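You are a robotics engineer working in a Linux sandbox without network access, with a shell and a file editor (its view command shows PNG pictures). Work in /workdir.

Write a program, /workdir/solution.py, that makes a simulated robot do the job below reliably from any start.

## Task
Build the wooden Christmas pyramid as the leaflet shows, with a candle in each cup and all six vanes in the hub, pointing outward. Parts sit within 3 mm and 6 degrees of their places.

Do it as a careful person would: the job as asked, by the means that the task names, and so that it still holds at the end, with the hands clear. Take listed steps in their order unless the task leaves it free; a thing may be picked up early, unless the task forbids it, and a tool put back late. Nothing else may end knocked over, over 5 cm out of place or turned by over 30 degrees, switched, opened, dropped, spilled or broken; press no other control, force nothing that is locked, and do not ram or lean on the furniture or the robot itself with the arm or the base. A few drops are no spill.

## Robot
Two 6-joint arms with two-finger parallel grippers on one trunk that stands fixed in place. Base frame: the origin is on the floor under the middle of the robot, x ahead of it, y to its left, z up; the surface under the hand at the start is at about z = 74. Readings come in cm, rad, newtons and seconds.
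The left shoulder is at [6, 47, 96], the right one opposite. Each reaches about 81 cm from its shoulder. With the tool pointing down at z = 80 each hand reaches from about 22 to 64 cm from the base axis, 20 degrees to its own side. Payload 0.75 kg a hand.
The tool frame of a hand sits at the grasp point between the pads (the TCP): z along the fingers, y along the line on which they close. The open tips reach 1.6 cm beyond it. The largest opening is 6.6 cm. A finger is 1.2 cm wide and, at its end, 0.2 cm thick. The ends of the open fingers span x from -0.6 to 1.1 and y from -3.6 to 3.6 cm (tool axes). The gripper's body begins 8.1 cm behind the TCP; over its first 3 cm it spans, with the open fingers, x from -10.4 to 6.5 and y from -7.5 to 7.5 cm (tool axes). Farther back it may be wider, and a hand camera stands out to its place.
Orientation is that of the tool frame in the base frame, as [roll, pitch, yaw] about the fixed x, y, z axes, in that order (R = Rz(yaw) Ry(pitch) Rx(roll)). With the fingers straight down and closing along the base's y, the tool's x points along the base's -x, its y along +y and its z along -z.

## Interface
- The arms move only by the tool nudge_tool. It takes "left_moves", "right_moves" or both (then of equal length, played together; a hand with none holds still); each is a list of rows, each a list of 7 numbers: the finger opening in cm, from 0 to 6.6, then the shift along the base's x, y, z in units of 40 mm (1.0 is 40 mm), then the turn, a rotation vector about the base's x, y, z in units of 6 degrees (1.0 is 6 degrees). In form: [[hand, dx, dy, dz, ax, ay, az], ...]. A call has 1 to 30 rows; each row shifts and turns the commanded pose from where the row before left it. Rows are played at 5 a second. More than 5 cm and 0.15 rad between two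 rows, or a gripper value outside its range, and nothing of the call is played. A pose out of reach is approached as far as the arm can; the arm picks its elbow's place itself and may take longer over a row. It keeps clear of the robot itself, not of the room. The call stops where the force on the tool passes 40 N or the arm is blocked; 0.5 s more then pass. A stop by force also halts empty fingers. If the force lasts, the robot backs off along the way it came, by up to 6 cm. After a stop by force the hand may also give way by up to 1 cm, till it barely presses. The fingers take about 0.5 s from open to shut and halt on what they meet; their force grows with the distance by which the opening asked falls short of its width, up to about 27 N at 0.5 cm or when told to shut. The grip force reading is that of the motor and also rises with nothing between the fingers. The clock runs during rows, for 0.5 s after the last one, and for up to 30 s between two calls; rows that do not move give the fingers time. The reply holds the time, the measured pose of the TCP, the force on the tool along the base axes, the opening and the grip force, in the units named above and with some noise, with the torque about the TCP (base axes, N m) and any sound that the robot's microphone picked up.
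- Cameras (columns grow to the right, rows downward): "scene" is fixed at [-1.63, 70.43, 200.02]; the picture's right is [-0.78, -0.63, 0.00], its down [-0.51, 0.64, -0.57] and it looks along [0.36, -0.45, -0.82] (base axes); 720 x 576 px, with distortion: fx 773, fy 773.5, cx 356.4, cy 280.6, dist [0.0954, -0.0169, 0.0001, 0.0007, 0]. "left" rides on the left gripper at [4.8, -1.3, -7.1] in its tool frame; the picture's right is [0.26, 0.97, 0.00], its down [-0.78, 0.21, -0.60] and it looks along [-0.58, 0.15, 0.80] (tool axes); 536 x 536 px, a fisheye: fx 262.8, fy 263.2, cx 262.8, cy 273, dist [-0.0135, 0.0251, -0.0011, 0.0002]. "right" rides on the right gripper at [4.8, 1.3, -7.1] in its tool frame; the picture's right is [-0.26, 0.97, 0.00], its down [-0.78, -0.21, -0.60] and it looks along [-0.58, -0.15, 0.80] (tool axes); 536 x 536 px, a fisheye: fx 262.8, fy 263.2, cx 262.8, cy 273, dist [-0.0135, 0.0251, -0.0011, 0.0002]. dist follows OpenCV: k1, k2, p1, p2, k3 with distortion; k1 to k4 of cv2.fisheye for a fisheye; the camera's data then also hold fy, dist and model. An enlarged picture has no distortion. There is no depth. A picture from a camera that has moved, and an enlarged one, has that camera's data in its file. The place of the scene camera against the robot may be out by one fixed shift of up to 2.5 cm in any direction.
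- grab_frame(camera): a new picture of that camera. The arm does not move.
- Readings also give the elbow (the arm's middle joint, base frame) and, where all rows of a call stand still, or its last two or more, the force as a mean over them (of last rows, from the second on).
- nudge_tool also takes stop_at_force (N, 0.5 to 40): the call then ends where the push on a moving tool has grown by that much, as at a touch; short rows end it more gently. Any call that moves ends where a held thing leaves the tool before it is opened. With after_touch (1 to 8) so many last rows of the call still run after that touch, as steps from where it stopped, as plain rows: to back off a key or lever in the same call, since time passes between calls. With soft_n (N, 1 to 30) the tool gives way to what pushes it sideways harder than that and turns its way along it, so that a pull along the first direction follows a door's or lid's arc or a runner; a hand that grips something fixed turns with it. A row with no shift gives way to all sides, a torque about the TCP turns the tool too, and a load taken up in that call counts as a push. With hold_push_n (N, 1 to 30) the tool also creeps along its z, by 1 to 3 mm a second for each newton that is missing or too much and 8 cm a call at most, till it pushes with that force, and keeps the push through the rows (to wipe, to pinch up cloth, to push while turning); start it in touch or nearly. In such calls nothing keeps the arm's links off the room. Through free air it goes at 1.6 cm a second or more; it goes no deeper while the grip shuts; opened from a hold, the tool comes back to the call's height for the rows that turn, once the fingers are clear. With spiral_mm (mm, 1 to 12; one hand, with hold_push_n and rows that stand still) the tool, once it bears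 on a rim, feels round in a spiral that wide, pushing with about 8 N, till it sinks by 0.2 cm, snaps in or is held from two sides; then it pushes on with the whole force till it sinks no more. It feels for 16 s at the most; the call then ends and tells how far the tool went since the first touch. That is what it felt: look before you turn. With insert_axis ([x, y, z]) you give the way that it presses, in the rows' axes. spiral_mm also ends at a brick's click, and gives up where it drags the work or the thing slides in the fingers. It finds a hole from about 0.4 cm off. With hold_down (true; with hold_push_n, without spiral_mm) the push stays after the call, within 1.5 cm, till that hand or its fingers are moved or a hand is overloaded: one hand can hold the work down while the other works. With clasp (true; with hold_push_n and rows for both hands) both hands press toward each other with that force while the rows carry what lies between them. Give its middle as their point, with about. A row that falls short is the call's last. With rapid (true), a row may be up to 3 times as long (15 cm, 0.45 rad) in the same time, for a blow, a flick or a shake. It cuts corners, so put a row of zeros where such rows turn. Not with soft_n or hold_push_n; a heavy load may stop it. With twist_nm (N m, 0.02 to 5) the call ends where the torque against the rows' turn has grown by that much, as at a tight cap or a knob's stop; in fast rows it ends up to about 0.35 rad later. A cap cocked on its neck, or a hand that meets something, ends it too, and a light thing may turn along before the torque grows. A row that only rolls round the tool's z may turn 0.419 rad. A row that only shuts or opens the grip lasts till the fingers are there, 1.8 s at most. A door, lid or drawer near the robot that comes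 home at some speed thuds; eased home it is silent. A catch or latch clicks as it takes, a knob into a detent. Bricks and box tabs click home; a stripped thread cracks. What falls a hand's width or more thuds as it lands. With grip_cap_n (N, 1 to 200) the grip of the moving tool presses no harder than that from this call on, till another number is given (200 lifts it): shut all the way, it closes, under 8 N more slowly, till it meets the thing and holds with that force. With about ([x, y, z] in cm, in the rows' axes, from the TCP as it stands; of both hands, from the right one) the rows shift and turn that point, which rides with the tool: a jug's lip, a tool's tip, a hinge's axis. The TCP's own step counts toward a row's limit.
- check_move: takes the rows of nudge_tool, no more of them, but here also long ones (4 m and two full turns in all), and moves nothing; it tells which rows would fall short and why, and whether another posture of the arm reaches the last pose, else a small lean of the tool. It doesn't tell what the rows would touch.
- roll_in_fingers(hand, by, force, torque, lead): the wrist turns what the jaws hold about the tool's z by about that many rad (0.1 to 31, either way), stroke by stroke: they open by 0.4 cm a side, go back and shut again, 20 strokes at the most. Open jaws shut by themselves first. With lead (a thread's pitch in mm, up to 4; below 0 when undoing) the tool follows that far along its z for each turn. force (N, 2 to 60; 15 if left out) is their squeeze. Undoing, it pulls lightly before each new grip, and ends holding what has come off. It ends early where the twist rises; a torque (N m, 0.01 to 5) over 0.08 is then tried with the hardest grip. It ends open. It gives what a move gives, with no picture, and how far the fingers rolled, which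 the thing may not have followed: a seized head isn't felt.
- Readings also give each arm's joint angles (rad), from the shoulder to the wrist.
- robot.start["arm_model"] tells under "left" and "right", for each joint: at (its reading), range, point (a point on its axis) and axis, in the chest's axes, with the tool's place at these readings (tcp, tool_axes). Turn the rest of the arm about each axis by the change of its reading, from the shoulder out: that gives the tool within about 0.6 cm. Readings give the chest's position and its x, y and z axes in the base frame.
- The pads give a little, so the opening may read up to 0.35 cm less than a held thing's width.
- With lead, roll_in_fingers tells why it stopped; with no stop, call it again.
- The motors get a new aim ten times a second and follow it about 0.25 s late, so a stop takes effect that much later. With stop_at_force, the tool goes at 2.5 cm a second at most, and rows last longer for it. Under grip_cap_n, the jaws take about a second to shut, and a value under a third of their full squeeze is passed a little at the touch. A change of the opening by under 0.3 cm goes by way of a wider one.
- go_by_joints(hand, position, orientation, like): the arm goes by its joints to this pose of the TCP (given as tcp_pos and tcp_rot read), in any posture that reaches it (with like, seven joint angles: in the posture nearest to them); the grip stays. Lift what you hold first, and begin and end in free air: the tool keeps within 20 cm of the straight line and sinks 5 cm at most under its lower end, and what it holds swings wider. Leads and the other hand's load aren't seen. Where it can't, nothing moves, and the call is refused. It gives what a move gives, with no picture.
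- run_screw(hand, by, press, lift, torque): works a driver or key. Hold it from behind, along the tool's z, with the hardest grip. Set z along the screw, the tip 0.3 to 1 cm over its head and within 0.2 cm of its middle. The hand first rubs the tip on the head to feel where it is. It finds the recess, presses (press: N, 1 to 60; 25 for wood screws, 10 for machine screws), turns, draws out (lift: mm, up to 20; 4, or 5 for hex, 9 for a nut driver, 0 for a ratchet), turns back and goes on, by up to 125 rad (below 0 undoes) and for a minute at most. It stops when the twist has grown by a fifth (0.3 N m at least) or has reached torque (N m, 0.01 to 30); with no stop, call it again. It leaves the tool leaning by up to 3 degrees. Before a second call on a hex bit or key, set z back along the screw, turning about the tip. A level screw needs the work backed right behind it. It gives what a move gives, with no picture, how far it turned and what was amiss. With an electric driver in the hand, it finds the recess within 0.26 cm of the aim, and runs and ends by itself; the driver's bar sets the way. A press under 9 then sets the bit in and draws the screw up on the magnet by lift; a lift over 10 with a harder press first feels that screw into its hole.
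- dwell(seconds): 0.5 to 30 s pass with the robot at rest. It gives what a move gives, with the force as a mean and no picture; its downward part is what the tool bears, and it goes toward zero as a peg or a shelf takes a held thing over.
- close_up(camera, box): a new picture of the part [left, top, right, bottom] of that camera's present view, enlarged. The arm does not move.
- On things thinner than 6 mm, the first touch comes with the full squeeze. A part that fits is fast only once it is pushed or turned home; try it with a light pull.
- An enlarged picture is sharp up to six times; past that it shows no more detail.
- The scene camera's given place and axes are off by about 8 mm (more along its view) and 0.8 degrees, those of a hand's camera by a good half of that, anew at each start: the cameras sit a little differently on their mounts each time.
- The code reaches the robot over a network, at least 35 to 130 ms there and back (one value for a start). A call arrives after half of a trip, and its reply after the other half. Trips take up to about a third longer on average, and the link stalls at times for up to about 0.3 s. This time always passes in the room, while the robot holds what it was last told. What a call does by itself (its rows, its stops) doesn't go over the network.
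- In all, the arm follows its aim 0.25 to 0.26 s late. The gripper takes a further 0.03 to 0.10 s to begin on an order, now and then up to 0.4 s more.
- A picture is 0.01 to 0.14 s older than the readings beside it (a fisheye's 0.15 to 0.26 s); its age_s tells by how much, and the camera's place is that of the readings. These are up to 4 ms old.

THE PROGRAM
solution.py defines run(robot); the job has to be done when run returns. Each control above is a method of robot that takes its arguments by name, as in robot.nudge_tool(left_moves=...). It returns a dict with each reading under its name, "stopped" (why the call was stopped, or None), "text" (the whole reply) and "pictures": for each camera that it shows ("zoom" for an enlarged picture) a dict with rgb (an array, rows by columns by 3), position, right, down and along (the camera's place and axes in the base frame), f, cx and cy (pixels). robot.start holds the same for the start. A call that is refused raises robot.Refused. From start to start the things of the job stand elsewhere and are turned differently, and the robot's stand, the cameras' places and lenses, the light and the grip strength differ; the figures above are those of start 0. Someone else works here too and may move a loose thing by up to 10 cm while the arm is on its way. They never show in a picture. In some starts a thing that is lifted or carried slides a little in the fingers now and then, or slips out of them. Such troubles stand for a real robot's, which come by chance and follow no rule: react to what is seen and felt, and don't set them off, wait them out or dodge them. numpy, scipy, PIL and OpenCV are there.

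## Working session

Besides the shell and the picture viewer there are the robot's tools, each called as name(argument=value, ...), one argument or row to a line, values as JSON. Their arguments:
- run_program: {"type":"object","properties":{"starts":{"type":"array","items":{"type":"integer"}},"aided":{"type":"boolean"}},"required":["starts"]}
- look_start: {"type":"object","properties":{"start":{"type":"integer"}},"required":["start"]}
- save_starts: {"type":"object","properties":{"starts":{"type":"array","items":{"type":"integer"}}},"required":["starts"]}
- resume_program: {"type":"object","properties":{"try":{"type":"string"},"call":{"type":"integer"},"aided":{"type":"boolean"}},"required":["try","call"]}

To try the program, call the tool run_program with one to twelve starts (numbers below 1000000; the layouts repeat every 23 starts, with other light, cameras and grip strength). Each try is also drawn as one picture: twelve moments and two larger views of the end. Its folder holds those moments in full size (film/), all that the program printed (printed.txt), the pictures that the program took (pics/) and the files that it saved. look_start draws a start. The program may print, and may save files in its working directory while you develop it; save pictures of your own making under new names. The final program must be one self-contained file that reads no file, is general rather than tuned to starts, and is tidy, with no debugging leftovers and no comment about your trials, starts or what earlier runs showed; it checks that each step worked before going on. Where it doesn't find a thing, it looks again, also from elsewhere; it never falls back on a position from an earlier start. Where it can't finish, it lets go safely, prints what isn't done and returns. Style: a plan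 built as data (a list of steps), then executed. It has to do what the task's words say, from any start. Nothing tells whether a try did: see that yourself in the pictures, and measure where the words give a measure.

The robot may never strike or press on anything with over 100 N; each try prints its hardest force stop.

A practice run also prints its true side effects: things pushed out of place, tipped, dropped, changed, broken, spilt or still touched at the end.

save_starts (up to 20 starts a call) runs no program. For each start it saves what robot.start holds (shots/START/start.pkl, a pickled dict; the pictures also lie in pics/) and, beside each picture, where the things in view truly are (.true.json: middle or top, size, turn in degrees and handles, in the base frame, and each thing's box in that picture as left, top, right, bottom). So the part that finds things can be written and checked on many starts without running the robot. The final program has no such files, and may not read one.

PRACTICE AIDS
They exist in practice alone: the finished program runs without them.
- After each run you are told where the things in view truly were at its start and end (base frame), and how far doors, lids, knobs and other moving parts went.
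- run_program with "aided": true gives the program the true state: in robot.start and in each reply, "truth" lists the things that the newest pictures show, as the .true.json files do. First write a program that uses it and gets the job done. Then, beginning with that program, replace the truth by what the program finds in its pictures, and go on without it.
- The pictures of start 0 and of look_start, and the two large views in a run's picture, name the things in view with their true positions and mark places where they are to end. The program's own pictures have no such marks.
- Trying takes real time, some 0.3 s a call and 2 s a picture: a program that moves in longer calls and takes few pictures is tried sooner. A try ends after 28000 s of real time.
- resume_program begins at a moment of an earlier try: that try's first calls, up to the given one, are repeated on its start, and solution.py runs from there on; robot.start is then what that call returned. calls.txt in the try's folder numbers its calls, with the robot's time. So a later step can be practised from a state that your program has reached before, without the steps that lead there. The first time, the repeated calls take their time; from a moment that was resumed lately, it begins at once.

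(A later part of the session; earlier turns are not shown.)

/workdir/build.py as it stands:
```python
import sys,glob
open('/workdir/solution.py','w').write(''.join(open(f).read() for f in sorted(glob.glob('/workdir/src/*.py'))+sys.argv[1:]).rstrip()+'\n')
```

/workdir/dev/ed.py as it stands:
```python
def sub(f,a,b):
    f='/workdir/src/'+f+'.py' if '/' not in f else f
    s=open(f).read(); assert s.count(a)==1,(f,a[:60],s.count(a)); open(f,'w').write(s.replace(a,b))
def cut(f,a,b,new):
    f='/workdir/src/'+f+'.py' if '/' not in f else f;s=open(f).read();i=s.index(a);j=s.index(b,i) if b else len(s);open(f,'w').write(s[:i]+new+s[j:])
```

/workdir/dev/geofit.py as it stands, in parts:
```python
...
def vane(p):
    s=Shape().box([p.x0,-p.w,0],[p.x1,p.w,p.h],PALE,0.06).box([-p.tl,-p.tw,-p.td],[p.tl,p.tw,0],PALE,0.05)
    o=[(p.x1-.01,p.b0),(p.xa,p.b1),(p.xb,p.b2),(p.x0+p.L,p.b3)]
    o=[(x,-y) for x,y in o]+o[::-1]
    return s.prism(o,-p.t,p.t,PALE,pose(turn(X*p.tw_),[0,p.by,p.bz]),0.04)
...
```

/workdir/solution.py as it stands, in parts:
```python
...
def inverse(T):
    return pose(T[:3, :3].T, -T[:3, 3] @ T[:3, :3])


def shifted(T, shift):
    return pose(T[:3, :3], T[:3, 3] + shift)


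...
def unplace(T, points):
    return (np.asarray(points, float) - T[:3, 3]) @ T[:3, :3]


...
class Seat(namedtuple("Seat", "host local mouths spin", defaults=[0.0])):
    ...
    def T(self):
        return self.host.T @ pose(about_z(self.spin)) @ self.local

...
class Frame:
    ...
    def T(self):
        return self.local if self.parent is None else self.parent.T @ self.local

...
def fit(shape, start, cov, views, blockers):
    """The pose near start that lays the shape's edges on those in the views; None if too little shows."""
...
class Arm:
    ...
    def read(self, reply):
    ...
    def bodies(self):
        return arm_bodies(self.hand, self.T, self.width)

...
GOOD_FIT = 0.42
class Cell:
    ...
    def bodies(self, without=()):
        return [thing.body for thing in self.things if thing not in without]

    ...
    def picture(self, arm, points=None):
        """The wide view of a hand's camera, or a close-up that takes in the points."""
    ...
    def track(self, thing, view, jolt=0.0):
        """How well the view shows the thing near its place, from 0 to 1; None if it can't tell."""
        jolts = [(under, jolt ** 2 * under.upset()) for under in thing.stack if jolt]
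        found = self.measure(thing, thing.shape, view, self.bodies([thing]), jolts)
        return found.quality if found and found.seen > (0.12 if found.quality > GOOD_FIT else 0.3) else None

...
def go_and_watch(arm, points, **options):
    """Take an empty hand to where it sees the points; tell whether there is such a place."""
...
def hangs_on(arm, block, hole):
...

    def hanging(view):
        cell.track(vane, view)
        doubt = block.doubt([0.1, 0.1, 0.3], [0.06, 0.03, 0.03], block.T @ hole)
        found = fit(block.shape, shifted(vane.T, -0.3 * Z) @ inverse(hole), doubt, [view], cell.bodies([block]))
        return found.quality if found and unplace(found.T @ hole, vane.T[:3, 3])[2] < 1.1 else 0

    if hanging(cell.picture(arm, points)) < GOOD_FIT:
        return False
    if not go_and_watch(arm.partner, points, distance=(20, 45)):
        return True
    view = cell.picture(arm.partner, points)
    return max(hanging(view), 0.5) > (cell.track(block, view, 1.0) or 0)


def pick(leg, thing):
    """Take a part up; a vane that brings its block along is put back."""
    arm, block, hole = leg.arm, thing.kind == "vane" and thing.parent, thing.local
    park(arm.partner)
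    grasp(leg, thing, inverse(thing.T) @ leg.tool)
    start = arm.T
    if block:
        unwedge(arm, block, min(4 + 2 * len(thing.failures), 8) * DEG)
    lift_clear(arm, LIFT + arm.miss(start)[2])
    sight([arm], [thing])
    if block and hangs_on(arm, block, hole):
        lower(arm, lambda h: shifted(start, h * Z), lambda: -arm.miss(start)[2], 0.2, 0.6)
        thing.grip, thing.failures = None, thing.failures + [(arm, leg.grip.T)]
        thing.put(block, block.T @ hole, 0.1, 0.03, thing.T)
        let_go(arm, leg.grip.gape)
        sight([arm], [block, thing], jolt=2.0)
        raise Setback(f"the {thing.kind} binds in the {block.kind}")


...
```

run_program(
  starts=[110,225,216,223],
  aided=true,
)

```text
start 110: the program ran to its end; ended at 334 s after 208 calls; force stops 0; side effects: none; picture: runs/039_start110/film.png
truly, at the start (base frame, cm): pyramid base middle [52.0, -5.0, 83.0], turned -90.0 degrees; small red candle middle [34.9, 28.7, 78.1], turned -90.0 degrees; small red candle middle [35.0, 24.7, 78.1], turned -90.0 degrees; small red candle middle [35.0, 20.7, 78.1], turned -90.0 degrees; small red candle middle [35.0, 16.7, 78.1], turned -90.0 degrees; carousel spindle middle [49.7, 33.5, 83.4], turned 138.0 degrees; turned fir middle [36.0, 2.2, 78.0], turned -19.0 degrees; red crossbar middle [65.8, 16.1, 74.6], turned 142.0 degrees; fan hub middle [61.9, -24.2, 76.6], turned -158.0 degrees; fan vane middle [40.1, -21.4, 76.6], turned 13.0 degrees; fan vane middle [41.2, -26.3, 76.6], turned 13.0 degrees; fan vane middle [60.2, -40.2, 75.0], turned 33.0 degrees; fan vane middle [43.4, -36.0, 76.6], turned 13.0 degrees; fan vane middle [33.6, -8.4, 75.0], turned 18.0 degrees; fan vane middle [37.5, -55.0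, 75.0], turned 136.0 degrees; vane block middle [38.8, -34.5, 75.3], turned -77.0 degrees
truly, at the end (base frame, cm): pyramid base middle [52.0, -5.0, 83.0], turned -90.0 degrees; small red candle middle [34.9, 28.7, 78.1], turned -90.0 degrees; small red candle middle [35.0, 24.7, 78.1], turned -90.0 degrees; small red candle middle [35.0, 20.7, 78.1], turned -90.0 degrees; small red candle middle [35.0, 16.7, 78.1], turned -90.0 degrees; carousel spindle middle [49.7, 33.5, 83.4], turned 138.0 degrees; turned fir middle [36.0, 2.2, 78.0], turned -19.0 degrees; red crossbar middle [65.8, 16.1, 74.6], turned 142.0 degrees; fan hub middle [61.9, -24.2, 76.6], turned -158.0 degrees; fan vane middle [49.2, -45.0, 75.0], turned -42.0 degrees; fan vane middle [49.4, -21.4, 75.0], turned -144.0 degrees; fan vane middle [60.2, -40.2, 75.0], turned 33.0 degrees; fan vane middle [48.5, -29.5, 75.0], turned 171.0 degrees; fan vane middle [33.6, -8.4, 75.0], turned 18.0 degrees; fan vane middle [37.5, -55.0, 75.0], turned 136.0 degrees; vane block middle [39.1, -34.1, 75.3], turned -75.0 degrees
Setback: the vane binds in the rack
Setback: the vane is not where it was
Not done: candle 1 in a cup, candle 2 in a cup, candle 3 in a cup, candle 4 in a cup, spindle in the bearing, fir over the spindle, crossbar on the posts, hub on the spindle, vane 1 in the hub, vane 2 in the hub, vane 3 in the hub, vane 4 in the hub, vane 5 in the hub, vane 6 in the hub

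start 225: the program ran to its end; ended at 362 s after 223 calls; force stops 0; side effects: none; picture: runs/039_start225/film.png
truly, at the start (base frame, cm): pyramid base middle [52.0, -5.0, 83.0], turned -90.0 degrees; small red candle middle [34.9, 28.7, 78.1], turned -90.0 degrees; small red candle middle [35.0, 24.7, 78.1], turned -90.0 degrees; small red candle middle [35.0, 20.7, 78.1], turned -90.0 degrees; small red candle middle [35.0, 16.7, 78.1], turned -90.0 degrees; carousel spindle middle [49.7, 33.5, 83.4], turned 138.0 degrees; turned fir middle [36.0, 2.2, 78.0], turned -19.0 degrees; red crossbar middle [65.8, 16.1, 74.6], turned 142.0 degrees; fan hub middle [61.9, -24.2, 76.6], turned -158.0 degrees; fan vane middle [40.1, -21.4, 76.6], turned 13.0 degrees; fan vane middle [41.2, -26.3, 76.6], turned 13.0 degrees; fan vane middle [60.2, -40.2, 75.0], turned 33.0 degrees; fan vane middle [43.4, -36.0, 76.6], turned 13.0 degrees; fan vane middle [33.6, -8.4, 75.0], turned 18.0 degrees; fan vane middle [37.5, -55.0, 75.0], turned 136.0 degrees; vane block middle [38.8, -34.5, 75.3], turned -77.0 degrees
truly, at the end (base frame, cm): pyramid base middle [52.0, -5.0, 83.0], turned -90.0 degrees; small red candle middle [34.9, 28.7, 78.1], turned -90.0 degrees; small red candle middle [35.0, 24.7, 78.1], turned -90.0 degrees; small red candle middle [35.0, 20.7, 78.1], turned -90.0 degrees; small red candle middle [35.0, 16.7, 78.1], turned -90.0 degrees; carousel spindle middle [49.7, 33.5, 83.4], turned 138.0 degrees; turned fir middle [36.0, 2.2, 78.0], turned -19.0 degrees; red crossbar middle [65.8, 16.1, 74.6], turned 142.0 degrees; fan hub middle [61.9, -24.2, 76.6], turned -158.0 degrees; fan vane middle [56.3, -34.6, 75.0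], turned 26.0 degrees; fan vane middle [47.4, -19.7, 75.0], turned 86.0 degrees; fan vane middle [60.2, -40.2, 75.0], turned 33.0 degrees; fan vane middle [50.2, -43.1, 75.0], turned -14.0 degrees; fan vane middle [33.6, -8.4, 75.0], turned 18.0 degrees; fan vane middle [37.5, -55.0, 75.0], turned 136.0 degrees; vane block middle [39.1, -34.5, 75.3], turned -76.0 degrees
Setback: the vane binds in the rack
Setback: the vane is not where it was
Setback: the vane is not where it was
Not done: candle 1 in a cup, candle 2 in a cup, candle 3 in a cup, candle 4 in a cup, spindle in the bearing, fir over the spindle, crossbar on the posts, hub on the spindle, vane 1 in the hub, vane 2 in the hub, vane 3 in the hub, vane 4 in the hub, vane 5 in the hub, vane 6 in the hub

start 216: the program ran to its end; ended at 281 s after 168 calls; force stops 0; side effects: none; picture: runs/039_start216/film.png
truly, at the start (base frame, cm): pyramid base middle [54.2, -1.1, 83.0], turned 174.0 degrees; small red candle middle [33.9, 25.2, 78.1], turned -84.0 degrees; small red candle middle [34.3, 21.2, 78.1], turned -84.0 degrees; small red candle middle [34.8, 17.3, 78.1], turned -84.0 degrees; small red candle middle [35.2, 13.3, 78.1], turned -84.0 degrees; carousel spindle middle [47.8, 43.6, 83.9], turned 152.0 degrees; turned fir middle [32.7, 34.2, 78.0], turned -80.0 degrees; red crossbar middle [69.9, 21.2, 74.6], turned -103.0 degrees; fan hub middle [62.8, -20.8, 76.6], turned -88.0 degrees; fan vane middle [34.3, 1.9, 75.0], turned 137.0 degrees; fan vane middle [49.8, -21.1, 75.0], turned 102.0 degrees; fan vane middle [56.6, -48.7, 75.0], turned -13.0 degrees; fan vane middle [63.5, -36.1, 75.0], turned -51.0 degrees; fan vane middle [39.8, -31.9, 76.6], turned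 10.0 degrees; fan vane middle [40.7, -36.8, 76.6], turned 10.0 degrees; vane block middle [34.3, -25.3, 75.3], turned -80.0 degrees
truly, at the end (base frame, cm): pyramid base middle [54.2, -1.1, 83.0], turned 174.0 degrees; small red candle middle [33.9, 25.2, 78.1], turned -84.0 degrees; small red candle middle [34.3, 21.2, 78.1], turned -84.0 degrees; small red candle middle [34.8, 17.3, 78.1], turned -84.0 degrees; small red candle middle [35.2, 13.3, 78.1], turned -84.0 degrees; carousel spindle middle [47.8, 43.6, 83.9], turned 152.0 degrees; turned fir middle [32.7, 34.2, 78.0], turned -80.0 degrees; red crossbar middle [69.9, 21.2, 74.6], turned -103.0 degrees; fan hub middle [62.8, -20.8, 76.6], turned -88.0 degrees; fan vane middle [34.3, 1.9, 75.0], turned 137.0 degrees; fan vane middle [49.8, -21.1, 75.0], turned 102.0 degrees; fan vane middle [56.6, -48.7, 75.0], turned -13.0 degrees; fan vane middle [63.5, -36.1, 75.0], turned -51.0 degrees; fan vane middle [48.6, -37.2, 75.0], turned 14.0 degrees; fan vane middle [51.7, -30.6, 75.0], turned 139.0 degrees; vane block middle [34.7, -25.7, 75.3], turned -80.0 degrees
Setback: the vane binds in the rack
Setback: the vane is not where it was
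Not done: candle 1 in a cup, candle 2 in a cup, candle 3 in a cup, candle 4 in a cup, spindle in the bearing, fir over the spindle, crossbar on the posts, hub on the spindle, vane 1 in the hub, vane 2 in the hub, vane 3 in the hub, vane 4 in the hub, vane 5 in the hub, vane 6 in the hub

start 223: the program ran to its end; ended at 232 s after 147 calls; force stops 0; side effects: none; picture: runs/039_start223/film.png
truly, at the start (base frame, cm): pyramid base middle [47.0, 5.0, 83.0], turned -90.0 degrees; small red candle middle [27.3, 33.6, 78.1], turned -82.0 degrees; small red candle middle [27.9, 29.7, 78.1], turned -82.0 degrees; small red candle middle [28.4, 25.7, 78.1], turned -82.0 degrees; small red candle middle [29.0, 21.8, 78.1], turned -82.0 degrees; carousel spindle middle [40.2, 24.2, 83.9], turned -150.0 degrees; turned fir middle [63.6, 12.7, 78.0], turned 80.0 degrees; red crossbar middle [67.2, 33.2, 74.6], turned 17.0 degrees; fan hub middle [57.9, -19.6, 76.6], turned 51.0 degrees; fan vane middle [30.1, 1.9, 75.0], turned -137.0 degrees; fan vane middle [46.8, -13.8, 75.0], turned -82.0 degrees; fan vane middle [62.1, -31.8, 75.0], turned -36.0 degrees; fan vane middle [35.4, -25.0, 76.6], turned 2.0 degrees; fan vane middle [48.5, -32.8, 75.0], turned -30.0 degrees; fan vane middle [35.7, -35.0, 76.6], turned 2.0 degrees; vane block middle [31.1, -22.6, 75.3], turned -88.0 degrees
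truly, at the end (base frame, cm): pyramid base middle [47.0, 5.0, 83.0], turned -90.0 degrees; small red candle middle [27.3, 33.6, 78.1], turned -82.0 degrees; small red candle middle [27.9, 29.7, 78.1], turned -82.0 degrees; small red candle middle [28.4, 25.7, 78.1], turned -82.0 degrees; small red candle middle [29.0, 21.8, 78.1], turned -82.0 degrees; carousel spindle middle [40.2, 24.2, 83.9], turned -150.0 degrees; turned fir middle [63.6, 12.7, 78.0], turned 80.0 degrees; red crossbar middle [67.2, 33.2, 74.6], turned 17.0 degrees; fan hub middle [57.9, -19.6, 76.6], turned 51.0 degrees; fan vane middle [30.1, 1.9, 75.0], turned -137.0 degrees; fan vane middle [46.8, -13.8, 75.0], turned -82.0 degrees; fan vane middle [62.1, -31.8, 75.0], turned -36.0 degrees; fan vane middle [40.5, -20.6, 75.0], turned 38.0 degrees; fan vane middle [48.5, -32.8, 75.0], turned -30.0 degrees; fan vane middle [46.7, -41.6, 75.0], turned 69.0 degrees; candle block middle [28.1, 27.7, 75.0], turned -82.0 degrees
Setback: the vane binds in the rack
Not done: candle 1 in a cup, candle 2 in a cup, candle 3 in a cup, candle 4 in a cup, spindle in the bearing, fir over the spindle, crossbar on the posts, hub on the spindle, vane 1 in the hub, vane 2 in the hub, vane 3 in the hub, vane 4 in the hub, vane 5 in the hub, vane 6 in the hub
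```

```bash
cd /workdir && for s in 110 225 216 223; do echo $s; grep -E "slot|HANGS|SOUND|== fit|look [0-9]+ l van:[^ ]* rac[^ ]*$" runs/039_start$s/log.txt | sed -E 's/rack est.*TRUE//;s/(slot -?[0-9]+\.[0-9])[0-9]*/\1/;s/\[[0-9]*\] == (fit|slot)//;s/\[[0-9]*\] +look.*rac/rac/' | tr '\n' ' ' | sed -E 's/(tilt [0-9]+)/\1\n/g'; done
```

```text
110
 -12.4 roll 11 failures 0  right q 0.87 seen 0.19 dz 0.4  left q 0.81 seen 0.39 dz -0.9 [63] == HANGS True  [38.8, -34.3, 78.6] yaw -76.0 tilt 1
 rac:14/0.0mm/0.0d  -12.7 roll 5 failures 1  right q 0.63 seen 0.19 dz -0.2  left q 0.51 seen 0.71 dz 0.3 [97] == HANGS False  [39.2, -34.2, 75.3] yaw -75.0 tilt 0
 rac:73/4.4mm/1.6d  -7.5 roll -4 failures 0  right q 0.38 seen 0.28 dz -1.2 [149] == HANGS False  [39.2, -34.0, 75.3] yaw -75.0 tilt 0
  2.4 roll 0 failures 0  right q 0.84 seen 0.25 dz -1.5 [189] == HANGS False  [39.1, -34.1, 75.3] yaw -75.0 tilt 0
 225
 -12.4 roll 11 failures 0  right q 0.91 seen 0.21 dz 0.6  left q 0.54 seen 0.80 dz -1.0 [66] == HANGS True  [38.9, -34.2, 78.4] yaw -77.0 tilt 1
 rac:11/0.0mm/0.0d  -12.5 roll 5 failures 1  right q 0.47 seen 0.18 dz -0.0  left q 0.43 seen 0.94 dz -1.3 [98] == HANGS False  [39.1, -34.6, 75.3] yaw -76.0 tilt 0
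 rac:69/5.6mm/1.9d  -7.4 roll -4 failures 0  right q 0.60 seen 0.21 dz -1.1  left q 0.26 seen 0.86 dz -0.0 [140] == HANGS False  [39.2, -34.5, 75.3] yaw -76.0 tilt 0
 rac:68/1.7mm/0.2d  2.5 roll 0 failures 0  right q 0.81 seen 0.21 dz -1.6 [194] == HANGS False  [39.1, -34.5, 75.3] yaw -76.0 tilt 0
 216
 -12.5 roll 11 failures 0  right q 0.78 seen 0.14 dz -1.1  left q 0.48 seen 0.47 dz -1.4 [64] == HANGS True  [34.8, -25.6, 78.3] yaw -80.0 tilt 1
 rac:4/0.0mm/0.0d  -12.5 roll 5 failures 1  right q 0.15 seen 0.14 dz -0.1 [96] == HANGS False  [34.7, -25.6, 75.3] yaw -80.0 tilt 0
  -7.5 roll -4 failures 0  right q 0.36 seen 0.19 dz -2.0 [136] == HANGS False  [34.7, -25.7, 75.3] yaw -80.0 tilt 0
 223
 12.5 roll 11 failures 0  right q 0.89 seen 0.15 dz -1.0  left q 0.46 seen 0.40 dz -1.3 [66] == HANGS True  [31.1, -23.0, 78.6] yaw -89.0 tilt 1
 rac:8/0.0mm/0.0d  12.5 roll 5 failures 1  right q 0.10 seen 0.16 dz 0.3 [93] == HANGS False  [31.2, -22.6, 75.3] yaw -89.0 tilt 0
  2.4 roll -4 failures 0  right q 0.30 seen 0.20 dz -1.2 [130] == HANGS False  [31.4, -22.6, 75.3] yaw -88.0 tilt 0
 
```

```bash
cd /workdir && python3 - <<'E'
exec(open('dev/ed.py').read())
cut('80_skills','''

    def hanging(view):''','def pick','''
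    doubt = block.doubt([0.1, 0.1, 0.3], [0.06, 0.03, 0.03], block.T @ hole)
    hanging = shifted(vane.T, -0.3 * Z) @ inverse(hole)
    found = fit(block.shape, hanging, doubt, [cell.picture(arm, points)], cell.bodies([block]))
    if not found or found.quality < GOOD_FIT or unplace(found.T @ hole, vane.T[:3, 3])[2] > 1.1:
        return False
    watching = go_and_watch(arm.partner, points, distance=(20, 45))
    return not watching or (cell.track(block, cell.picture(arm.partner, points), 1.0) or 0) < GOOD_FIT


''')
E
python3 build.py && sed -n '/^def unwedge/,/^def hand_over/p' solution.py && awk 'length>120' solution.py; python3 -m pyflakes solution.py 2>&1 | head; python3 dev/chk.py 2>&1 | tail; python3 -c "exec(open('solution.py').read())"; rm -rf bak/src_i; cp -r src bak/src_i; cp solution.py bak/solution_040.py; md5sum solution.py
```

```text
def unwedge(arm, block, lean):
    """Lean the held vane towards its block's middle, so that the block's weight cannot wedge the tab in the slot."""
    vane = arm.held
    leaning = vane.T @ pose(turn(-X * np.copysign(lean, unplace(vane.T, block.middle)[1])))
    arm.glide(shifted(leaning, 0.2 * Z) @ inverse(vane.local), 0.5, False)


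def hangs_on(arm, block, hole):
    """Whether a block has come up with the vane that was in this hole; if it seems so, the other hand looks too."""
    cell, vane = arm.cell, arm.held
    points = place(vane.T, 6 * ring(8) - 2 * Z)
    doubt = block.doubt([0.1, 0.1, 0.3], [0.06, 0.03, 0.03], block.T @ hole)
    hanging = shifted(vane.T, -0.3 * Z) @ inverse(hole)
    found = fit(block.shape, hanging, doubt, [cell.picture(arm, points)], cell.bodies([block]))
    if not found or found.quality < GOOD_FIT or unplace(found.T @ hole, vane.T[:3, 3])[2] > 1.1:
        return False
    watching = go_and_watch(arm.partner, points, distance=(20, 45))
    return not watching or (cell.track(block, cell.picture(arm.partner, points), 1.0) or 0) < GOOD_FIT


def pick(leg, thing):
    """Take a part up; a vane that brings its block along is put back."""
    arm, block, hole = leg.arm, thing.kind == "vane" and thing.parent, thing.local
    park(arm.partner)
    grasp(leg, thing, inverse(thing.T) @ leg.tool)
    start = arm.T
    if block:
        unwedge(arm, block, min(4 + 2 * len(thing.failures), 8) * DEG)
    lift_clear(arm, LIFT + arm.miss(start)[2])
    sight([arm], [thing])
    if block and hangs_on(arm, block, hole):
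        lower(arm, lambda h: shifted(start, h * Z), lambda: -arm.miss(start)[2], 0.2, 0.6)
        thing.grip, thing.failures = None, thing.failures + [(arm, leg.grip.T)]
        thing.put(block, block.T @ hole, 0.1, 0.03, thing.T)
        let_go(arm, leg.grip.gape)
        sight([arm], [block, thing], jolt=2.0)
        raise Setback(f"the {thing.kind} binds in the {block.kind}")


def hand_over(leg, thing):
python3.13: No module named pyflakes
105 slots 6 yaw [-1.  0.  0. -1.  1.  0.] middle mm [0.7 0.8 0.6 0.7 1.5 0.3]
106 slots 6 yaw [0. 0. 0. 0. 0. 2.] middle mm [0.3 0.8 0.5 1.4 1.  2. ]
107 slots 6 yaw [0. 0. 0. 0. 1. 3.] middle mm [1.3 0.2 0.4 0.3 2.1 2.9]
108 slots 6 yaw [0. 0. 2. 0. 3. 0.] middle mm [0.8 0.4 1.7 1.  1.9 0.4]
109 slots 6 yaw [ 0.  0. -1.  0.  0.  0.] middle mm [0.8 0.3 1.6 0.8 0.7 0.3]
110 slots 6 yaw [-1. -3.  0.  0.  0.  0.] middle mm [1.6 1.8 0.7 0.7 0.9 0.9]
111 slots 6 yaw [0. 1. 2. 0. 2. 0.] middle mm [0.3 1.7 1.7 0.4 1.4 0.4]
112 slots 6 yaw [0. 2. 1. 0. 0. 0.] middle mm [0.3 1.7 1.3 0.8 0.5 0.6]
113 slots 6 yaw [ 0. -2.  0.  0.  0.  0.] middle mm [1.1 1.1 0.6 0.5 0.5 0.5]
114 slots 6 yaw [2. 0. 0. 0. 1. 0.] middle mm [0.9 0.9 0.8 0.4 0.4 0.6]
e23dfb6ba25bbef37251162a19fd841d  solution.py
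```

run_program(
  starts=[312,313,314,315,316,317,318,319,320,321,322,323],
)

```text
start 312: the program ran to its end; ended at 1804 s after 1222 calls; force stops 0; side effects: none; picture: runs/040_start312/film.png
truly, at the start (base frame, cm): pyramid base middle [55.5, -1.4, 83.0], turned 106.0 degrees; small red candle middle [33.7, 28.2, 78.1], turned -83.0 degrees; small red candle middle [34.1, 24.2, 78.1], turned -83.0 degrees; small red candle middle [34.6, 20.2, 78.1], turned -83.0 degrees; small red candle middle [35.0, 16.2, 78.1], turned -83.0 degrees; carousel spindle middle [65.6, 33.2, 83.4], turned -29.0 degrees; turned fir middle [36.7, -2.7, 78.0], turned 6.0 degrees; red crossbar middle [62.3, 16.8, 74.6], turned 10.0 degrees; fan hub middle [63.1, -25.6, 76.6], turned 24.0 degrees; fan vane middle [47.0, -27.7, 75.0], turned 75.0 degrees; fan vane middle [35.4, -17.5, 75.0], turned 59.0 degrees; fan vane middle [40.0, -57.2, 75.0], turned -162.0 degrees; fan vane middle [64.3, -38.4, 75.0], turned -46.0 degrees; fan vane middle [46.2, -44.1, 75.0], turned 80.0 degrees; fan vane middle [54.1, -41.1, 75.0], turned -93.0 degrees; vane block middle [37.1, -32.3, 75.3], turned -99.0 degrees
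truly, at the end (base frame, cm): pyramid base middle [51.8, -4.3, 83.0], turned 94.0 degrees; small red candle middle [44.8, 1.7, 79.8], turned -159.0 degrees; small red candle middle [58.8, -10.3, 79.8], turned -118.0 degrees; small red candle middle [45.8, -11.3, 79.8], turned 20.0 degrees; small red candle middle [57.8, 2.6, 79.8], turned 140.0 degrees; carousel spindle middle [51.8, -4.3, 86.1], turned -103.0 degrees; turned fir middle [51.8, -4.3, 82.6], turned -80.0 degrees; red crossbar middle [51.8, -4.4, 91.1], turned -86.0 degrees; fan hub middle [51.8, -4.4, 95.8], turned -51.0 degrees; fan vane middle [54.5, 2.7, 95.5], turned 69.0 degrees; fan vane middle [47.1, 1.5, 95.5], turned 129.0 degrees; fan vane middle [56.6, -10.2, 95.4], turned -50.0 degrees; fan vane middle [49.3, -11.5, 95.5], turned -109.0 degrees; fan vane middle [59.3, -3.2, 95.5], turned 9.0 degrees; fan vane middle [44.3, -5.5, 95.5], turned -171.0 degrees; vane block middle [37.1, -32.3, 75.3], turned -99.0 degrees
The pyramid is built.

start 313: the program ran to its end; ended at 1414 s after 997 calls; force stops 0; side effects: none; picture: runs/040_start313/film.png
truly, at the start (base frame, cm): pyramid base middle [40.2, 11.8, 83.0], turned -74.0 degrees; small red candle middle [30.1, 44.4, 78.1], turned -83.0 degrees; small red candle middle [30.6, 40.4, 78.1], turned -83.0 degrees; small red candle middle [31.1, 36.5, 78.1], turned -83.0 degrees; small red candle middle [31.6, 32.5, 78.1], turned -83.0 degrees; carousel spindle middle [61.9, 51.2, 83.4], turned 171.0 degrees; turned fir middle [42.2, 47.6, 78.0], turned -52.0 degrees; red crossbar middle [59.2, 19.0, 74.6], turned 99.0 degrees; fan hub middle [55.9, -9.1, 76.6], turned -85.0 degrees; fan vane middle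 [44.4, -7.6, 75.0], turned -12.0 degrees; fan vane middle [32.3, -45.8, 75.0], turned -96.0 degrees; fan vane middle [35.4, -17.4, 76.6], turned 3.0 degrees; fan vane middle [47.2, -19.3, 75.0], turned 23.0 degrees; fan vane middle [57.7, -29.2, 75.0], turned 20.0 degrees; fan vane middle [44.0, -36.3, 75.0], turned -34.0 degrees; candle block middle [30.8, 38.4, 75.0], turned -83.0 degrees
truly, at the end (base frame, cm): pyramid base middle [40.2, 11.8, 83.0], turned -74.0 degrees; small red candle middle [44.7, 19.8, 79.8], turned -105.0 degrees; small red candle middle [32.2, 16.2, 79.8], turned -74.0 degrees; small red candle middle [48.2, 7.2, 79.8], turned -14.0 degrees; small red candle middle [35.6, 3.8, 79.8], turned -151.0 degrees; carousel spindle middle [40.2, 11.7, 86.1], turned 92.0 degrees; turned fir middle [40.3, 11.7, 82.6], turned -141.0 degrees; red crossbar middle [40.2, 11.8, 91.1], turned 106.0 degrees; fan hub middle [40.2, 11.7, 95.8], turned -30.0 degrees; fan vane middle [46.8, 15.5, 95.5], turned 30.0 degrees; fan vane middle [33.7, 7.9, 95.5], turned -150.0 degrees; fan vane middle [40.3, 4.1, 95.5], turned -90.0 degrees; fan vane middle [40.2, 19.3, 95.5], turned 90.0 degrees; fan vane middle [33.7, 15.5, 95.5], turned 150.0 degrees; fan vane middle [46.8, 7.9, 95.5], turned -30.0 degrees; candle block middle [30.9, 38.4, 75.0], turned -83.0 degrees
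Setback: the left arm fell short
The pyramid is built.

start 314: the program ran to its end; ended at 1629 s after 1125 calls; force stops 0; side effects: none; picture: runs/040_start314/film.png
truly, at the start (base frame, cm): pyramid base middle [54.4, 6.8, 83.0], turned 1.0 degrees; small red candle middle [35.3, 42.2, 78.1], turned -83.0 degrees; small red candle middle [35.7, 38.3, 78.1], turned -83.0 degrees; small red candle middle [36.2, 34.3, 78.1], turned -83.0 degrees; small red candle middle [36.6, 30.3, 78.1], turned -83.0 degrees; carousel spindle middle [69.5, 44.1, 83.9], turned -14.0 degrees; turned fir middle [55.8, 26.3, 78.0], turned 130.0 degrees; red crossbar middle [71.2, 28.2, 74.6], turned -48.0 degrees; fan hub middle [54.2, -16.5, 76.6], turned -66.0 degrees; fan vane middle [37.2, -3.5, 75.0], turned -132.0 degrees; fan vane middle [34.8, 16.9, 75.0], turned 165.0 degrees; fan vane middle [42.7, -29.3, 75.0], turned 85.0 degrees; fan vane middle [54.1, -40.1, 75.0], turned -9.0 degrees; fan vane middle [32.2, -22.6, 75.0], turned -98.0 degrees; fan vane middle [54.0, -35.8, 75.0], turned 172.0 degrees; candle block middle [36.0, 36.3, 75.0], turned -83.0 degrees
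truly, at the end (base frame, cm): pyramid base middle [51.8, 6.4, 83.0], turned -9.0 degrees; small red candle middle [57.2, -1.0, 79.8], turned -8.0 degrees; small red candle middle [59.2, 11.9, 79.8], turned 157.0 degrees; small red candle middle [44.4, 1.0, 79.8], turned 112.0 degrees; small red candle middle [46.4, 13.9, 79.8], turned -84.0 degrees; carousel spindle middle [51.8, 6.4, 86.1], turned -50.0 degrees; turned fir middle [51.8, 6.4, 82.6], turned 147.0 degrees; red crossbar middle [51.8, 6.4, 91.1], turned -9.0 degrees; fan hub middle [51.8, 6.4, 95.8], turned 125.0 degrees; fan vane middle [56.2, 0.3, 95.5], turned -54.0 degrees; fan vane middle [55.0, 13.3, 95.5], turned 66.0 degrees; fan vane middle [59.4, 7.2, 95.5], turned 5.0 degrees; fan vane middle [47.4, 12.6, 95.5], turned 125.0 degrees; fan vane middle [48.8, -0.5, 95.5], turned -113.0 degrees; fan vane middle [44.3, 5.5, 95.5], turned -172.0 degrees; candle block middle [36.2, 36.1, 75.0], turned -84.0 degrees
The pyramid is built.

start 315: the program ran to its end; ended at 1531 s after 1095 calls; force stops 0; side effects: none; picture: runs/040_start315/film.png
truly, at the start (base frame, cm): pyramid base middle [47.0, 5.0, 83.0], turned -90.0 degrees; small red candle middle [27.3, 33.6, 78.1], turned -82.0 degrees; small red candle middle [27.9, 29.7, 78.1], turned -82.0 degrees; small red candle middle [28.4, 25.7, 78.1], turned -82.0 degrees; small red candle middle [29.0, 21.8, 78.1], turned -82.0 degrees; carousel spindle middle [40.2, 24.2, 83.9], turned -150.0 degrees; turned fir middle [63.6, 12.7, 78.0], turned 80.0 degrees; red crossbar middle [67.2, 33.2, 74.6], turned 17.0 degrees; fan hub middle [57.9, -19.6, 76.6], turned 51.0 degrees; fan vane middle [30.1, 1.9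, 75.0], turned -137.0 degrees; fan vane middle [46.8, -13.8, 75.0], turned -82.0 degrees; fan vane middle [62.1, -31.8, 75.0], turned -36.0 degrees; fan vane middle [35.4, -25.0, 76.6], turned 2.0 degrees; fan vane middle [48.5, -32.8, 75.0], turned -30.0 degrees; fan vane middle [35.7, -35.0, 76.6], turned 2.0 degrees; candle block middle [28.1, 27.7, 75.0], turned -82.0 degrees
truly, at the end (base frame, cm): pyramid base middle [47.0, 5.0, 83.0], turned -90.0 degrees; small red candle middle [40.5, -1.6, 79.8], turned 136.0 degrees; small red candle middle [53.6, 11.5, 79.8], turned 60.0 degrees; small red candle middle [53.5, -1.5, 79.8], turned -74.0 degrees; small red candle middle [40.5, 11.5, 79.8], turned -165.0 degrees; carousel spindle middle [47.0, 5.0, 86.1], turned -153.0 degrees; turned fir middle [47.0, 4.9, 82.6], turned 130.0 degrees; red crossbar middle [47.1, 5.0, 91.1], turned -90.0 degrees; fan hub middle [47.0, 4.9, 95.8], turned -39.0 degrees; fan vane middle [39.9, 2.3, 95.5], turned -160.0 degrees; fan vane middle [41.1, 9.7, 95.5], turned 141.0 degrees; fan vane middle [54.1, 7.5, 95.5], turned 20.0 degrees; fan vane middle [45.8, -2.6, 95.5], turned -100.0 degrees; fan vane middle [48.5, 12.4, 95.5], turned 78.0 degrees; fan vane middle [52.9, 0.1, 95.5], turned -39.0 degrees; candle block middle [28.3, 27.6, 75.0], turned -81.0 degrees
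The pyramid is built.

start 316: the program ran to its end; ended at 1964 s after 1297 calls; force stops 0; side effects: none; picture: runs/040_start316/film.png
truly, at the start (base frame, cm): pyramid base middle [59.5, 6.6, 83.0], turned 89.0 degrees; small red candle middle [39.5, 41.6, 78.1], turned -86.0 degrees; small red candle middle [39.8, 37.6, 78.1], turned -86.0 degrees; small red candle middle [40.1, 33.7, 78.1], turned -86.0 degrees; small red candle middle [40.4, 29.7, 78.1], turned -86.0 degrees; carousel spindle middle [50.5, 35.0, 84.4], turned -98.0 degrees; turned fir middle [58.2, 23.2, 78.0], turned -99.0 degrees; red crossbar middle [66.7, 34.4, 74.6], turned -89.0 degrees; fan hub middle [63.0, -12.2, 76.6], turned 170.0 degrees; fan vane middle [49.2, -12.6, 76.6], turned -3.0 degrees; fan vane middle [51.7, -22.2, 75.0], turned -10.0 degrees; fan vane middle [38.0, -18.1, 75.0], turned -101.0 degrees; fan vane middle [72.8, -29.6, 75.0], turned 169.0 degrees; fan vane middle [38.1, 6.5, 75.0], turned 51.0 degrees; fan vane middle [47.7, -47.2, 75.0], turned -128.0 degrees; vane block middle [44.3, -24.9, 75.3], turned -93.0 degrees
truly, at the end (base frame, cm): pyramid base middle [55.2, 3.9, 83.0], turned 88.0 degrees; small red candle middle [62.0, 10.2, 79.8], turned -41.0 degrees; small red candle middle [61.5, -2.8, 79.8], turned 160.0 degrees; small red candle middle [48.5, -2.3, 79.8], turned 148.0 degrees; small red candle middle [49.0, 10.7, 79.8], turned -79.0 degrees; carousel spindle middle [55.2, 4.0, 86.1], turned 32.0 degrees; turned fir middle [55.2, 4.0, 82.6], turned 23.0 degrees; red crossbar middle [55.3, 3.9, 91.1], turned -92.0 degrees; fan hub middle [55.1, 4.0, 95.8], turned 0.0 degrees; fan vane middle [51.3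, 10.6, 95.5], turned 121.0 degrees; fan vane middle [47.6, 3.8, 95.5], turned -177.0 degrees; fan vane middle [51.4, -2.6, 95.5], turned -119.0 degrees; fan vane middle [62.7, 4.1, 95.5], turned 0.0 degrees; fan vane middle [58.9, 10.6, 95.5], turned 60.0 degrees; fan vane middle [59.0, -2.5, 95.5], turned -60.0 degrees; candle block middle [40.0, 35.6, 75.0], turned -86.0 degrees
Setback: the left arm stopped in row 9 (left hand): the held thing left the tool; the commanded pose is now the measured one
The pyramid is built.

start 317: the program ran to its end; ended at 1701 s after 1149 calls; force stops 0; side effects: none; picture: runs/040_start317/film.png
truly, at the start (base frame, cm): pyramid base middle [52.0, -5.0, 83.0], turned -90.0 degrees; small red candle middle [34.9, 28.7, 78.1], turned -90.0 degrees; small red candle middle [35.0, 24.7, 78.1], turned -90.0 degrees; small red candle middle [35.0, 20.7, 78.1], turned -90.0 degrees; small red candle middle [35.0, 16.7, 78.1], turned -90.0 degrees; carousel spindle middle [49.7, 33.5, 83.4], turned 138.0 degrees; turned fir middle [36.0, 2.2, 78.0], turned -19.0 degrees; red crossbar middle [65.8, 16.1, 74.6], turned 142.0 degrees; fan hub middle [61.9, -24.2, 76.6], turned -158.0 degrees; fan vane middle [40.1, -21.4, 76.6], turned 13.0 degrees; fan vane middle [41.2, -26.3, 76.6], turned 13.0 degrees; fan vane middle [60.2, -40.2, 75.0], turned 33.0 degrees; fan vane middle [43.4, -36.0, 76.6], turned 13.0 degrees; fan vane middle [33.6, -8.4, 75.0], turned 18.0 degrees; fan vane middle [37.5, -55.0, 75.0], turned 136.0 degrees; vane block middle [38.8, -34.5, 75.3], turned -77.0 degrees
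truly, at the end (base frame, cm): pyramid base middle [52.0, -5.0, 83.0], turned -90.0 degrees; small red candle middle [45.6, -11.5, 79.8], turned 106.0 degrees; small red candle middle [58.5, -11.5, 79.8], turned -105.0 degrees; small red candle middle [45.5, 1.5, 79.8], turned -135.0 degrees; small red candle middle [58.5, 1.5, 79.8], turned 135.0 degrees; carousel spindle middle [52.1, -5.0, 86.1], turned 29.0 degrees; turned fir middle [52.1, -5.0, 82.6], turned -125.0 degrees; red crossbar middle [52.1, -5.0, 91.1], turned 90.0 degrees; fan hub middle [52.0, -5.1, 95.8], turned 13.0 degrees; fan vane middle [49.8, -12.3, 95.5], turned -107.0 degrees; fan vane middle [44.6, -6.5, 95.5], turned -170.0 degrees; fan vane middle [59.4, -3.4, 95.5], turned 13.0 degrees; fan vane middle [46.9, 0.5, 95.5], turned 133.0 degrees; fan vane middle [54.3, 2.2, 95.5], turned 73.0 degrees; fan vane middle [57.2, -10.6, 95.5], turned -47.0 degrees; vane block middle [38.7, -34.6, 75.3], turned -77.0 degrees
Setback: the hub is not where it was
The pyramid is built.

start 318: the program ran to its end; ended at 2103 s after 1382 calls; force stops 0; side effects: none; picture: runs/040_start318/film.png
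truly, at the start (base frame, cm): pyramid base middle [56.5, 1.6, 83.0], turned -114.0 degrees; small red candle middle [34.4, 27.4, 78.1], turned -92.0 degrees; small red candle middle [34.3, 23.4, 78.1], turned -92.0 degrees; small red candle middle [34.2, 19.4, 78.1], turned -92.0 degrees; small red candle middle [34.1, 15.4, 78.1], turned -92.0 degrees; carousel spindle middle [65.5, 34.7, 83.4], turned -60.0 degrees; turned fir middle [36.1, 7.4, 78.0], turned -179.0 degrees; red crossbar middle [44.7, 30.4, 74.6], turned -83.0 degrees; fan hub middle [57.0, -20.6, 76.6], turned 88.0 degrees; fan vane middle [32.1, -7.0, 75.0], turned 152.0 degrees; fan vane middle [41.2, -21.5, 76.6], turned 0.0 degrees; fan vane middle [47.0, -33.2, 75.0], turned 53.0 degrees; fan vane middle [66.4, -32.1, 75.0], turned 111.0 degrees; fan vane middle [30.1, -24.8, 75.0], turned 81.0 degrees; fan vane middle [44.7, -48.0, 75.0], turned -168.0 degrees; candle block middle [34.2, 21.4, 75.0], turned -92.0 degrees
truly, at the end (base frame, cm): pyramid base middle [51.0, -0.3, 83.0], turned -86.0 degrees; small red candle middle [58.0, -6.3, 79.8], turned -131.0 degrees; small red candle middle [45.0, -7.3, 79.8], turned -24.0 degrees; small red candle middle [44.1, 5.7, 79.8], turned -87.0 degrees; small red candle middle [57.1, 6.6, 79.8], turned -71.0 degrees; carousel spindle middle [51.0, -0.3, 86.1], turned -89.0 degrees; turned fir middle [51.0, -0.2, 82.6], turned -34.0 degrees; red crossbar middle [51.1, -0.2, 91.1], turned -86.0 degrees; fan hub middle [51.0, -0.3, 95.8], turned -47.0 degrees; fan vane middle [45.9, 5.3, 95.5], turned 133.0 degrees; fan vane middle [43.7, -2.1, 95.5], turned -166.0 degrees; fan vane middle [49.0, -7.6, 95.5], turned -105.0 degrees;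 fan vane middle [53.3, 6.9, 95.5], turned 73.0 degrees; fan vane middle [56.2, -5.8, 95.5], turned -46.0 degrees; fan vane middle [58.4, 1.4, 95.5], turned 13.0 degrees; vane block middle [36.9, -29.1, 75.3], turned -90.0 degrees
Setback: the hub is not where it was
Setback: the vane is not where it was
Setback: the vane is not where it was
The pyramid is built.

start 319: the program ran to its end; ended at 1805 s after 1227 calls; force stops 0; side effects: none; picture: runs/040_start319/film.png
truly, at the start (base frame, cm): pyramid base middle [54.0, -0.8, 83.0], turned -8.0 degrees; small red candle middle [34.5, 28.3, 78.1], turned -73.0 degrees; small red candle middle [35.7, 24.5, 78.1], turned -73.0 degrees; small red candle middle [36.9, 20.7, 78.1], turned -73.0 degrees; small red candle middle [38.1, 16.9, 78.1], turned -73.0 degrees; carousel spindle middle [56.9, 42.6, 83.4], turned 111.0 degrees; turned fir middle [48.9, 21.1, 78.0], turned -47.0 degrees; red crossbar middle [69.4, 27.4, 74.6], turned 100.0 degrees; fan hub middle [58.7, -22.9, 76.6], turned 164.0 degrees; fan vane middle [32.8, -13.9, 75.0], turned -154.0 degrees; fan vane middle [61.1, -38.3, 75.0], turned 78.0 degrees; fan vane middle [43.7, -57.4, 75.0], turned 167.0 degrees; fan vane middle [45.7, -23.1, 75.0], turned 72.0 degrees; fan vane middle [34.6, -3.0, 75.0], turned 39.0 degrees; fan vane middle [54.1, -37.3, 75.0], turned -128.0 degrees; candle block middle [36.3, 22.6, 75.0], turned -73.0 degrees
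truly, at the end (base frame, cm): pyramid base middle [54.1, -0.9, 83.0], turned -8.0 degrees; small red candle middle [61.4, 4.6, 79.8], turned 21.0 degrees; small red candle middle [59.6, -8.3, 79.8], turned -127.0 degrees; small red candle middle [48.6, 6.5, 79.8], turned -83.0 degrees; small red candle middle [46.7, -6.4, 79.8], turned 36.0 degrees; carousel spindle middle [54.1, -0.8, 86.1], turned -13.0 degrees; turned fir middle [54.1, -0.9, 82.6], turned -134.0 degrees; red crossbar middle [54.1, -0.9, 91.1], turned -8.0 degrees; fan hub middle [54.1, -0.9, 95.8], turned -58.0 degrees; fan vane middle [50.0, 5.5, 95.5], turned 123.0 degrees; fan vane middle [50.7, -7.7, 95.5], turned -115.0 degrees; fan vane middle [58.2, -7.3, 95.5], turned -57.0 degrees; fan vane middle [61.7, -0.6, 95.5], turned 2.0 degrees; fan vane middle [57.6, 5.8, 95.5], turned 62.0 degrees; fan vane middle [46.5, -1.1, 95.5], turned -178.0 degrees; vane block middle [37.0, -29.0, 75.3], turned -90.0 degrees
The pyramid is built.

start 320: the program ran to its end; ended at 1945 s after 1277 calls; force stops 0; side effects: none; picture: runs/040_start320/film.png
truly, at the start (base frame, cm): pyramid base middle [49.8, -5.7, 83.0], turned 80.0 degrees; small red candle middle [34.0, 30.8, 78.1], turned -94.0 degrees; small red candle middle [33.8, 26.8, 78.1], turned -94.0 degrees; small red candle middle [33.5, 22.8, 78.1], turned -94.0 degrees; small red candle middle [33.2, 18.8, 78.1], turned -94.0 degrees; carousel spindle middle [47.4, 25.5, 84.4], turned -96.0 degrees; turned fir middle [39.2, 39.4, 78.0], turned -53.0 degrees; red crossbar middle [53.8, 16.6, 74.6], turned 178.0 degrees; fan hub middle [30.4, -12.1, 76.6], turned 85.0 degrees; fan vane middle [25.5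, -27.8, 75.0], turned 87.0 degrees; fan vane middle [30.5, 1.7, 75.0], turned -62.0 degrees; fan vane middle [53.9, -57.6, 75.0], turned -129.0 degrees; fan vane middle [41.0, -41.9, 75.0], turned -178.0 degrees; fan vane middle [50.8, -25.6, 75.0], turned 100.0 degrees; fan vane middle [28.1, -48.5, 75.0], turned -92.0 degrees; candle block middle [33.6, 24.8, 75.0], turned -94.0 degrees
truly, at the end (base frame, cm): pyramid base middle [46.5, -6.7, 83.0], turned 73.0 degrees; small red candle middle [38.4, -11.0, 79.8], turned 119.0 degrees; small red candle middle [50.8, -14.8, 79.8], turned -80.0 degrees; small red candle middle [54.7, -2.4, 79.8], turned -3.0 degrees; small red candle middle [42.2, 1.5, 79.8], turned -95.0 degrees; carousel spindle middle [46.5, -6.7, 86.1], turned -176.0 degrees; turned fir middle [46.4, -6.6, 82.6], turned 76.0 degrees; red crossbar middle [46.6, -6.8, 91.1], turned 73.0 degrees; fan hub middle [46.5, -6.7, 95.8], turned 178.0 degrees; fan vane middle [50.2, -13.4, 95.5], turned -61.0 degrees; fan vane middle [39.0, -6.5, 95.5], turned 178.0 degrees; fan vane middle [54.1, -6.9, 95.5], turned -2.0 degrees; fan vane middle [42.7, -13.3, 95.5], turned -119.0 degrees; fan vane middle [50.5, -0.3, 95.5], turned 58.0 degrees; fan vane middle [42.9, -0.1, 95.5], turned 119.0 degrees; vane block middle [32.2, -34.0, 75.3], turned -89.0 degrees
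The pyramid is built.

start 321: the program ran to its end; ended at 1806 s after 1240 calls; force stops 0; side effects: none; picture: runs/040_start321/film.png
truly, at the start (base frame, cm): pyramid base middle [51.4, 0.7, 83.0], turned -93.0 degrees; small red candle middle [33.3, 27.8, 78.1], turned -95.0 degrees; small red candle middle [32.9, 23.8, 78.1], turned -95.0 degrees; small red candle middle [32.6, 19.9, 78.1], turned -95.0 degrees; small red candle middle [32.2, 15.9, 78.1], turned -95.0 degrees; carousel spindle middle [47.0, 20.4, 83.9], turned -72.0 degrees; turned fir middle [41.5, 42.7, 78.0], turned 41.0 degrees; red crossbar middle [66.5, 22.6, 74.6], turned 86.0 degrees; fan hub middle [62.7, -29.6, 76.6], turned 7.0 degrees; fan vane middle [32.7, -46.7, 75.0], turned -93.0 degrees; fan vane middle [34.1, -9.5, 75.0], turned -139.0 degrees; fan vane middle [31.2, 4.6, 75.0], turned 76.0 degrees; fan vane middle [62.9, -17.8, 75.0], turned -21.0 degrees; fan vane middle [41.2, -36.5, 76.6], turned 0.0 degrees; fan vane middle [54.3, -44.0, 75.0], turned 144.0 degrees; candle block middle [32.7, 21.8, 75.0], turned -95.0 degrees
truly, at the end (base frame, cm): pyramid base middle [51.4, 0.7, 83.0], turned -93.0 degrees; small red candle middle [58.3, 6.8, 79.8], turned -48.0 degrees; small red candle middle [57.6, -6.1, 79.8], turned -125.0 degrees; small red candle middle [45.3, 7.5, 79.8], turned -107.0 degrees; small red candle middle [44.6, -5.5, 79.8], turned 178.0 degrees; carousel spindle middle [51.5, 0.7, 86.1], turned 44.0 degrees; turned fir middle [51.5, 0.7, 82.6], turned 161.0 degrees; red crossbar middle [51.5, 0.7, 91.1], turned 87.0 degrees; fan hub middle [51.5, 0.7, 95.8], turned 157.0 degrees; fan vane middle [44.4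, 3.4, 95.5], turned 160.0 degrees; fan vane middle [57.5, 5.3, 95.5], turned 37.0 degrees; fan vane middle [58.5, -2.3, 95.5], turned -23.0 degrees; fan vane middle [52.5, -6.9, 95.5], turned -83.0 degrees; fan vane middle [50.4, 8.1, 95.5], turned 100.0 degrees; fan vane middle [45.5, -4.0, 95.5], turned -142.0 degrees; vane block middle [37.0, -28.8, 75.3], turned -90.0 degrees
The pyramid is built.

start 322: the program ran to its end; ended at 1619 s after 1156 calls; force stops 0; side effects: none; picture: runs/040_start322/film.png
truly, at the start (base frame, cm): pyramid base middle [51.9, 6.3, 83.0], turned -102.0 degrees; small red candle middle [35.3, 35.8, 78.1], turned -97.0 degrees; small red candle middle [34.8, 31.8, 78.1], turned -97.0 degrees; small red candle middle [34.3, 27.9, 78.1], turned -97.0 degrees; small red candle middle [33.8, 23.9, 78.1], turned -97.0 degrees; carousel spindle middle [43.1, 35.7, 83.4], turned -73.0 degrees; turned fir middle [60.2, 24.9, 78.0], turned -69.0 degrees; red crossbar middle [69.0, 39.8, 74.6], turned 152.0 degrees; fan hub middle [55.5, -17.7, 76.6], turned -89.0 degrees; fan vane middle [41.2, -11.1, 76.6], turned -2.0 degrees; fan vane middle [41.1, -16.1, 76.6], turned -2.0 degrees; fan vane middle [58.9, -28.5, 75.0], turned 35.0 degrees; fan vane middle [31.7, -28.4, 75.9], turned -62.0 degrees; fan vane middle [47.2, -30.5, 75.0], turned -23.0 degrees; fan vane middle [46.9, -46.0, 75.0], turned 50.0 degrees; vane block middle [36.6, -23.5, 75.3], turned -92.0 degrees
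truly, at the end (base frame, cm): pyramid base middle [52.0, 6.3, 83.0], turned -102.0 degrees; small red candle middle [59.7, 11.3, 79.8], turned -57.0 degrees; small red candle middle [47.0, 14.0, 79.8], turned 138.0 degrees; small red candle middle [57.0, -1.4, 79.8], turned 153.0 degrees; small red candle middle [44.2, 1.3, 79.8], turned -145.0 degrees; carousel spindle middle [51.9, 6.3, 86.1], turned 99.0 degrees; turned fir middle [52.0, 6.2, 82.6], turned 0.0 degrees; red crossbar middle [51.9, 6.3, 91.1], turned 78.0 degrees; fan hub middle [51.9, 6.3, 95.8], turned 44.0 degrees; fan vane middle [46.4, 1.0, 95.5], turned -136.0 degrees; fan vane middle [44.6, 8.4, 95.5], turned 164.0 degrees; fan vane middle [59.2, 4.1, 95.5], turned -16.0 degrees; fan vane middle [50.2, 13.7, 95.5], turned 103.0 degrees; fan vane middle [57.4, 11.5, 95.5], turned 44.0 degrees; fan vane middle [53.7, -1.1, 95.5], turned -76.0 degrees; candle block middle [34.7, 29.8, 75.0], turned -97.0 degrees
The pyramid is built.

start 323: the program ran to its end; ended at 1575 s after 1082 calls; force stops 0; side effects: none; picture: runs/040_start323/film.png
truly, at the start (base frame, cm): pyramid base middle [52.9, 11.3, 83.0], turned -167.0 degrees; small red candle middle [32.8, 41.7, 78.1], turned -74.0 degrees; small red candle middle [33.9, 37.8, 78.1], turned -74.0 degrees; small red candle middle [35.0, 34.0, 78.1], turned -74.0 degrees; small red candle middle [36.1, 30.1, 78.1], turned -74.0 degrees; carousel spindle middle [50.3, 43.9, 84.4], turned -89.0 degrees; turned fir middle [63.3, 30.7, 78.0], turned -76.0 degrees; red crossbar middle [67.5, 45.6, 74.6], turned -149.0 degrees; fan hub middle [64.5, -9.1, 76.6], turned -3.0 degrees; fan vane middle [46.8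, -11.7, 75.0], turned 90.0 degrees; fan vane middle [34.2, 18.9, 75.0], turned -110.0 degrees; fan vane middle [32.7, -32.8, 75.0], turned -101.0 degrees; fan vane middle [35.8, -6.6, 76.0], turned -96.0 degrees; fan vane middle [57.1, -21.1, 75.0], turned -178.0 degrees; fan vane middle [43.2, -34.5, 75.3], turned 85.0 degrees; candle block middle [34.5, 35.9, 75.0], turned -74.0 degrees
truly, at the end (base frame, cm): pyramid base middle [47.5, 12.1, 83.0], turned 175.0 degrees; small red candle middle [54.5, 18.1, 79.8], turned -49.0 degrees; small red candle middle [53.4, 5.1, 79.8], turned 175.0 degrees; small red candle middle [41.6, 19.1, 79.8], turned -7.0 degrees; small red candle middle [40.5, 6.1, 79.8], turned -97.0 degrees; carousel spindle middle [47.5, 12.1, 86.1], turned -141.0 degrees; turned fir middle [47.5, 12.0, 82.6], turned 172.0 degrees; red crossbar middle [47.4, 12.1, 91.1], turned 175.0 degrees; fan hub middle [47.5, 12.1, 95.8], turned -45.0 degrees; fan vane middle [42.2, 17.5, 95.5], turned 134.0 degrees; fan vane middle [40.2, 10.1, 95.5], turned -165.0 degrees; fan vane middle [52.9, 6.7, 95.5], turned -45.0 degrees; fan vane middle [45.6, 4.7, 95.5], turned -105.0 degrees; fan vane middle [54.8, 14.1, 95.5], turned 15.0 degrees; fan vane middle [49.4, 19.4, 95.5], turned 75.0 degrees; candle block middle [34.7, 35.7, 75.0], turned -75.0 degrees
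Setback: the right arm stopped in row 4 (right hand): the held thing left the tool; the commanded pose is now the measured one
The pyramid is built.
```

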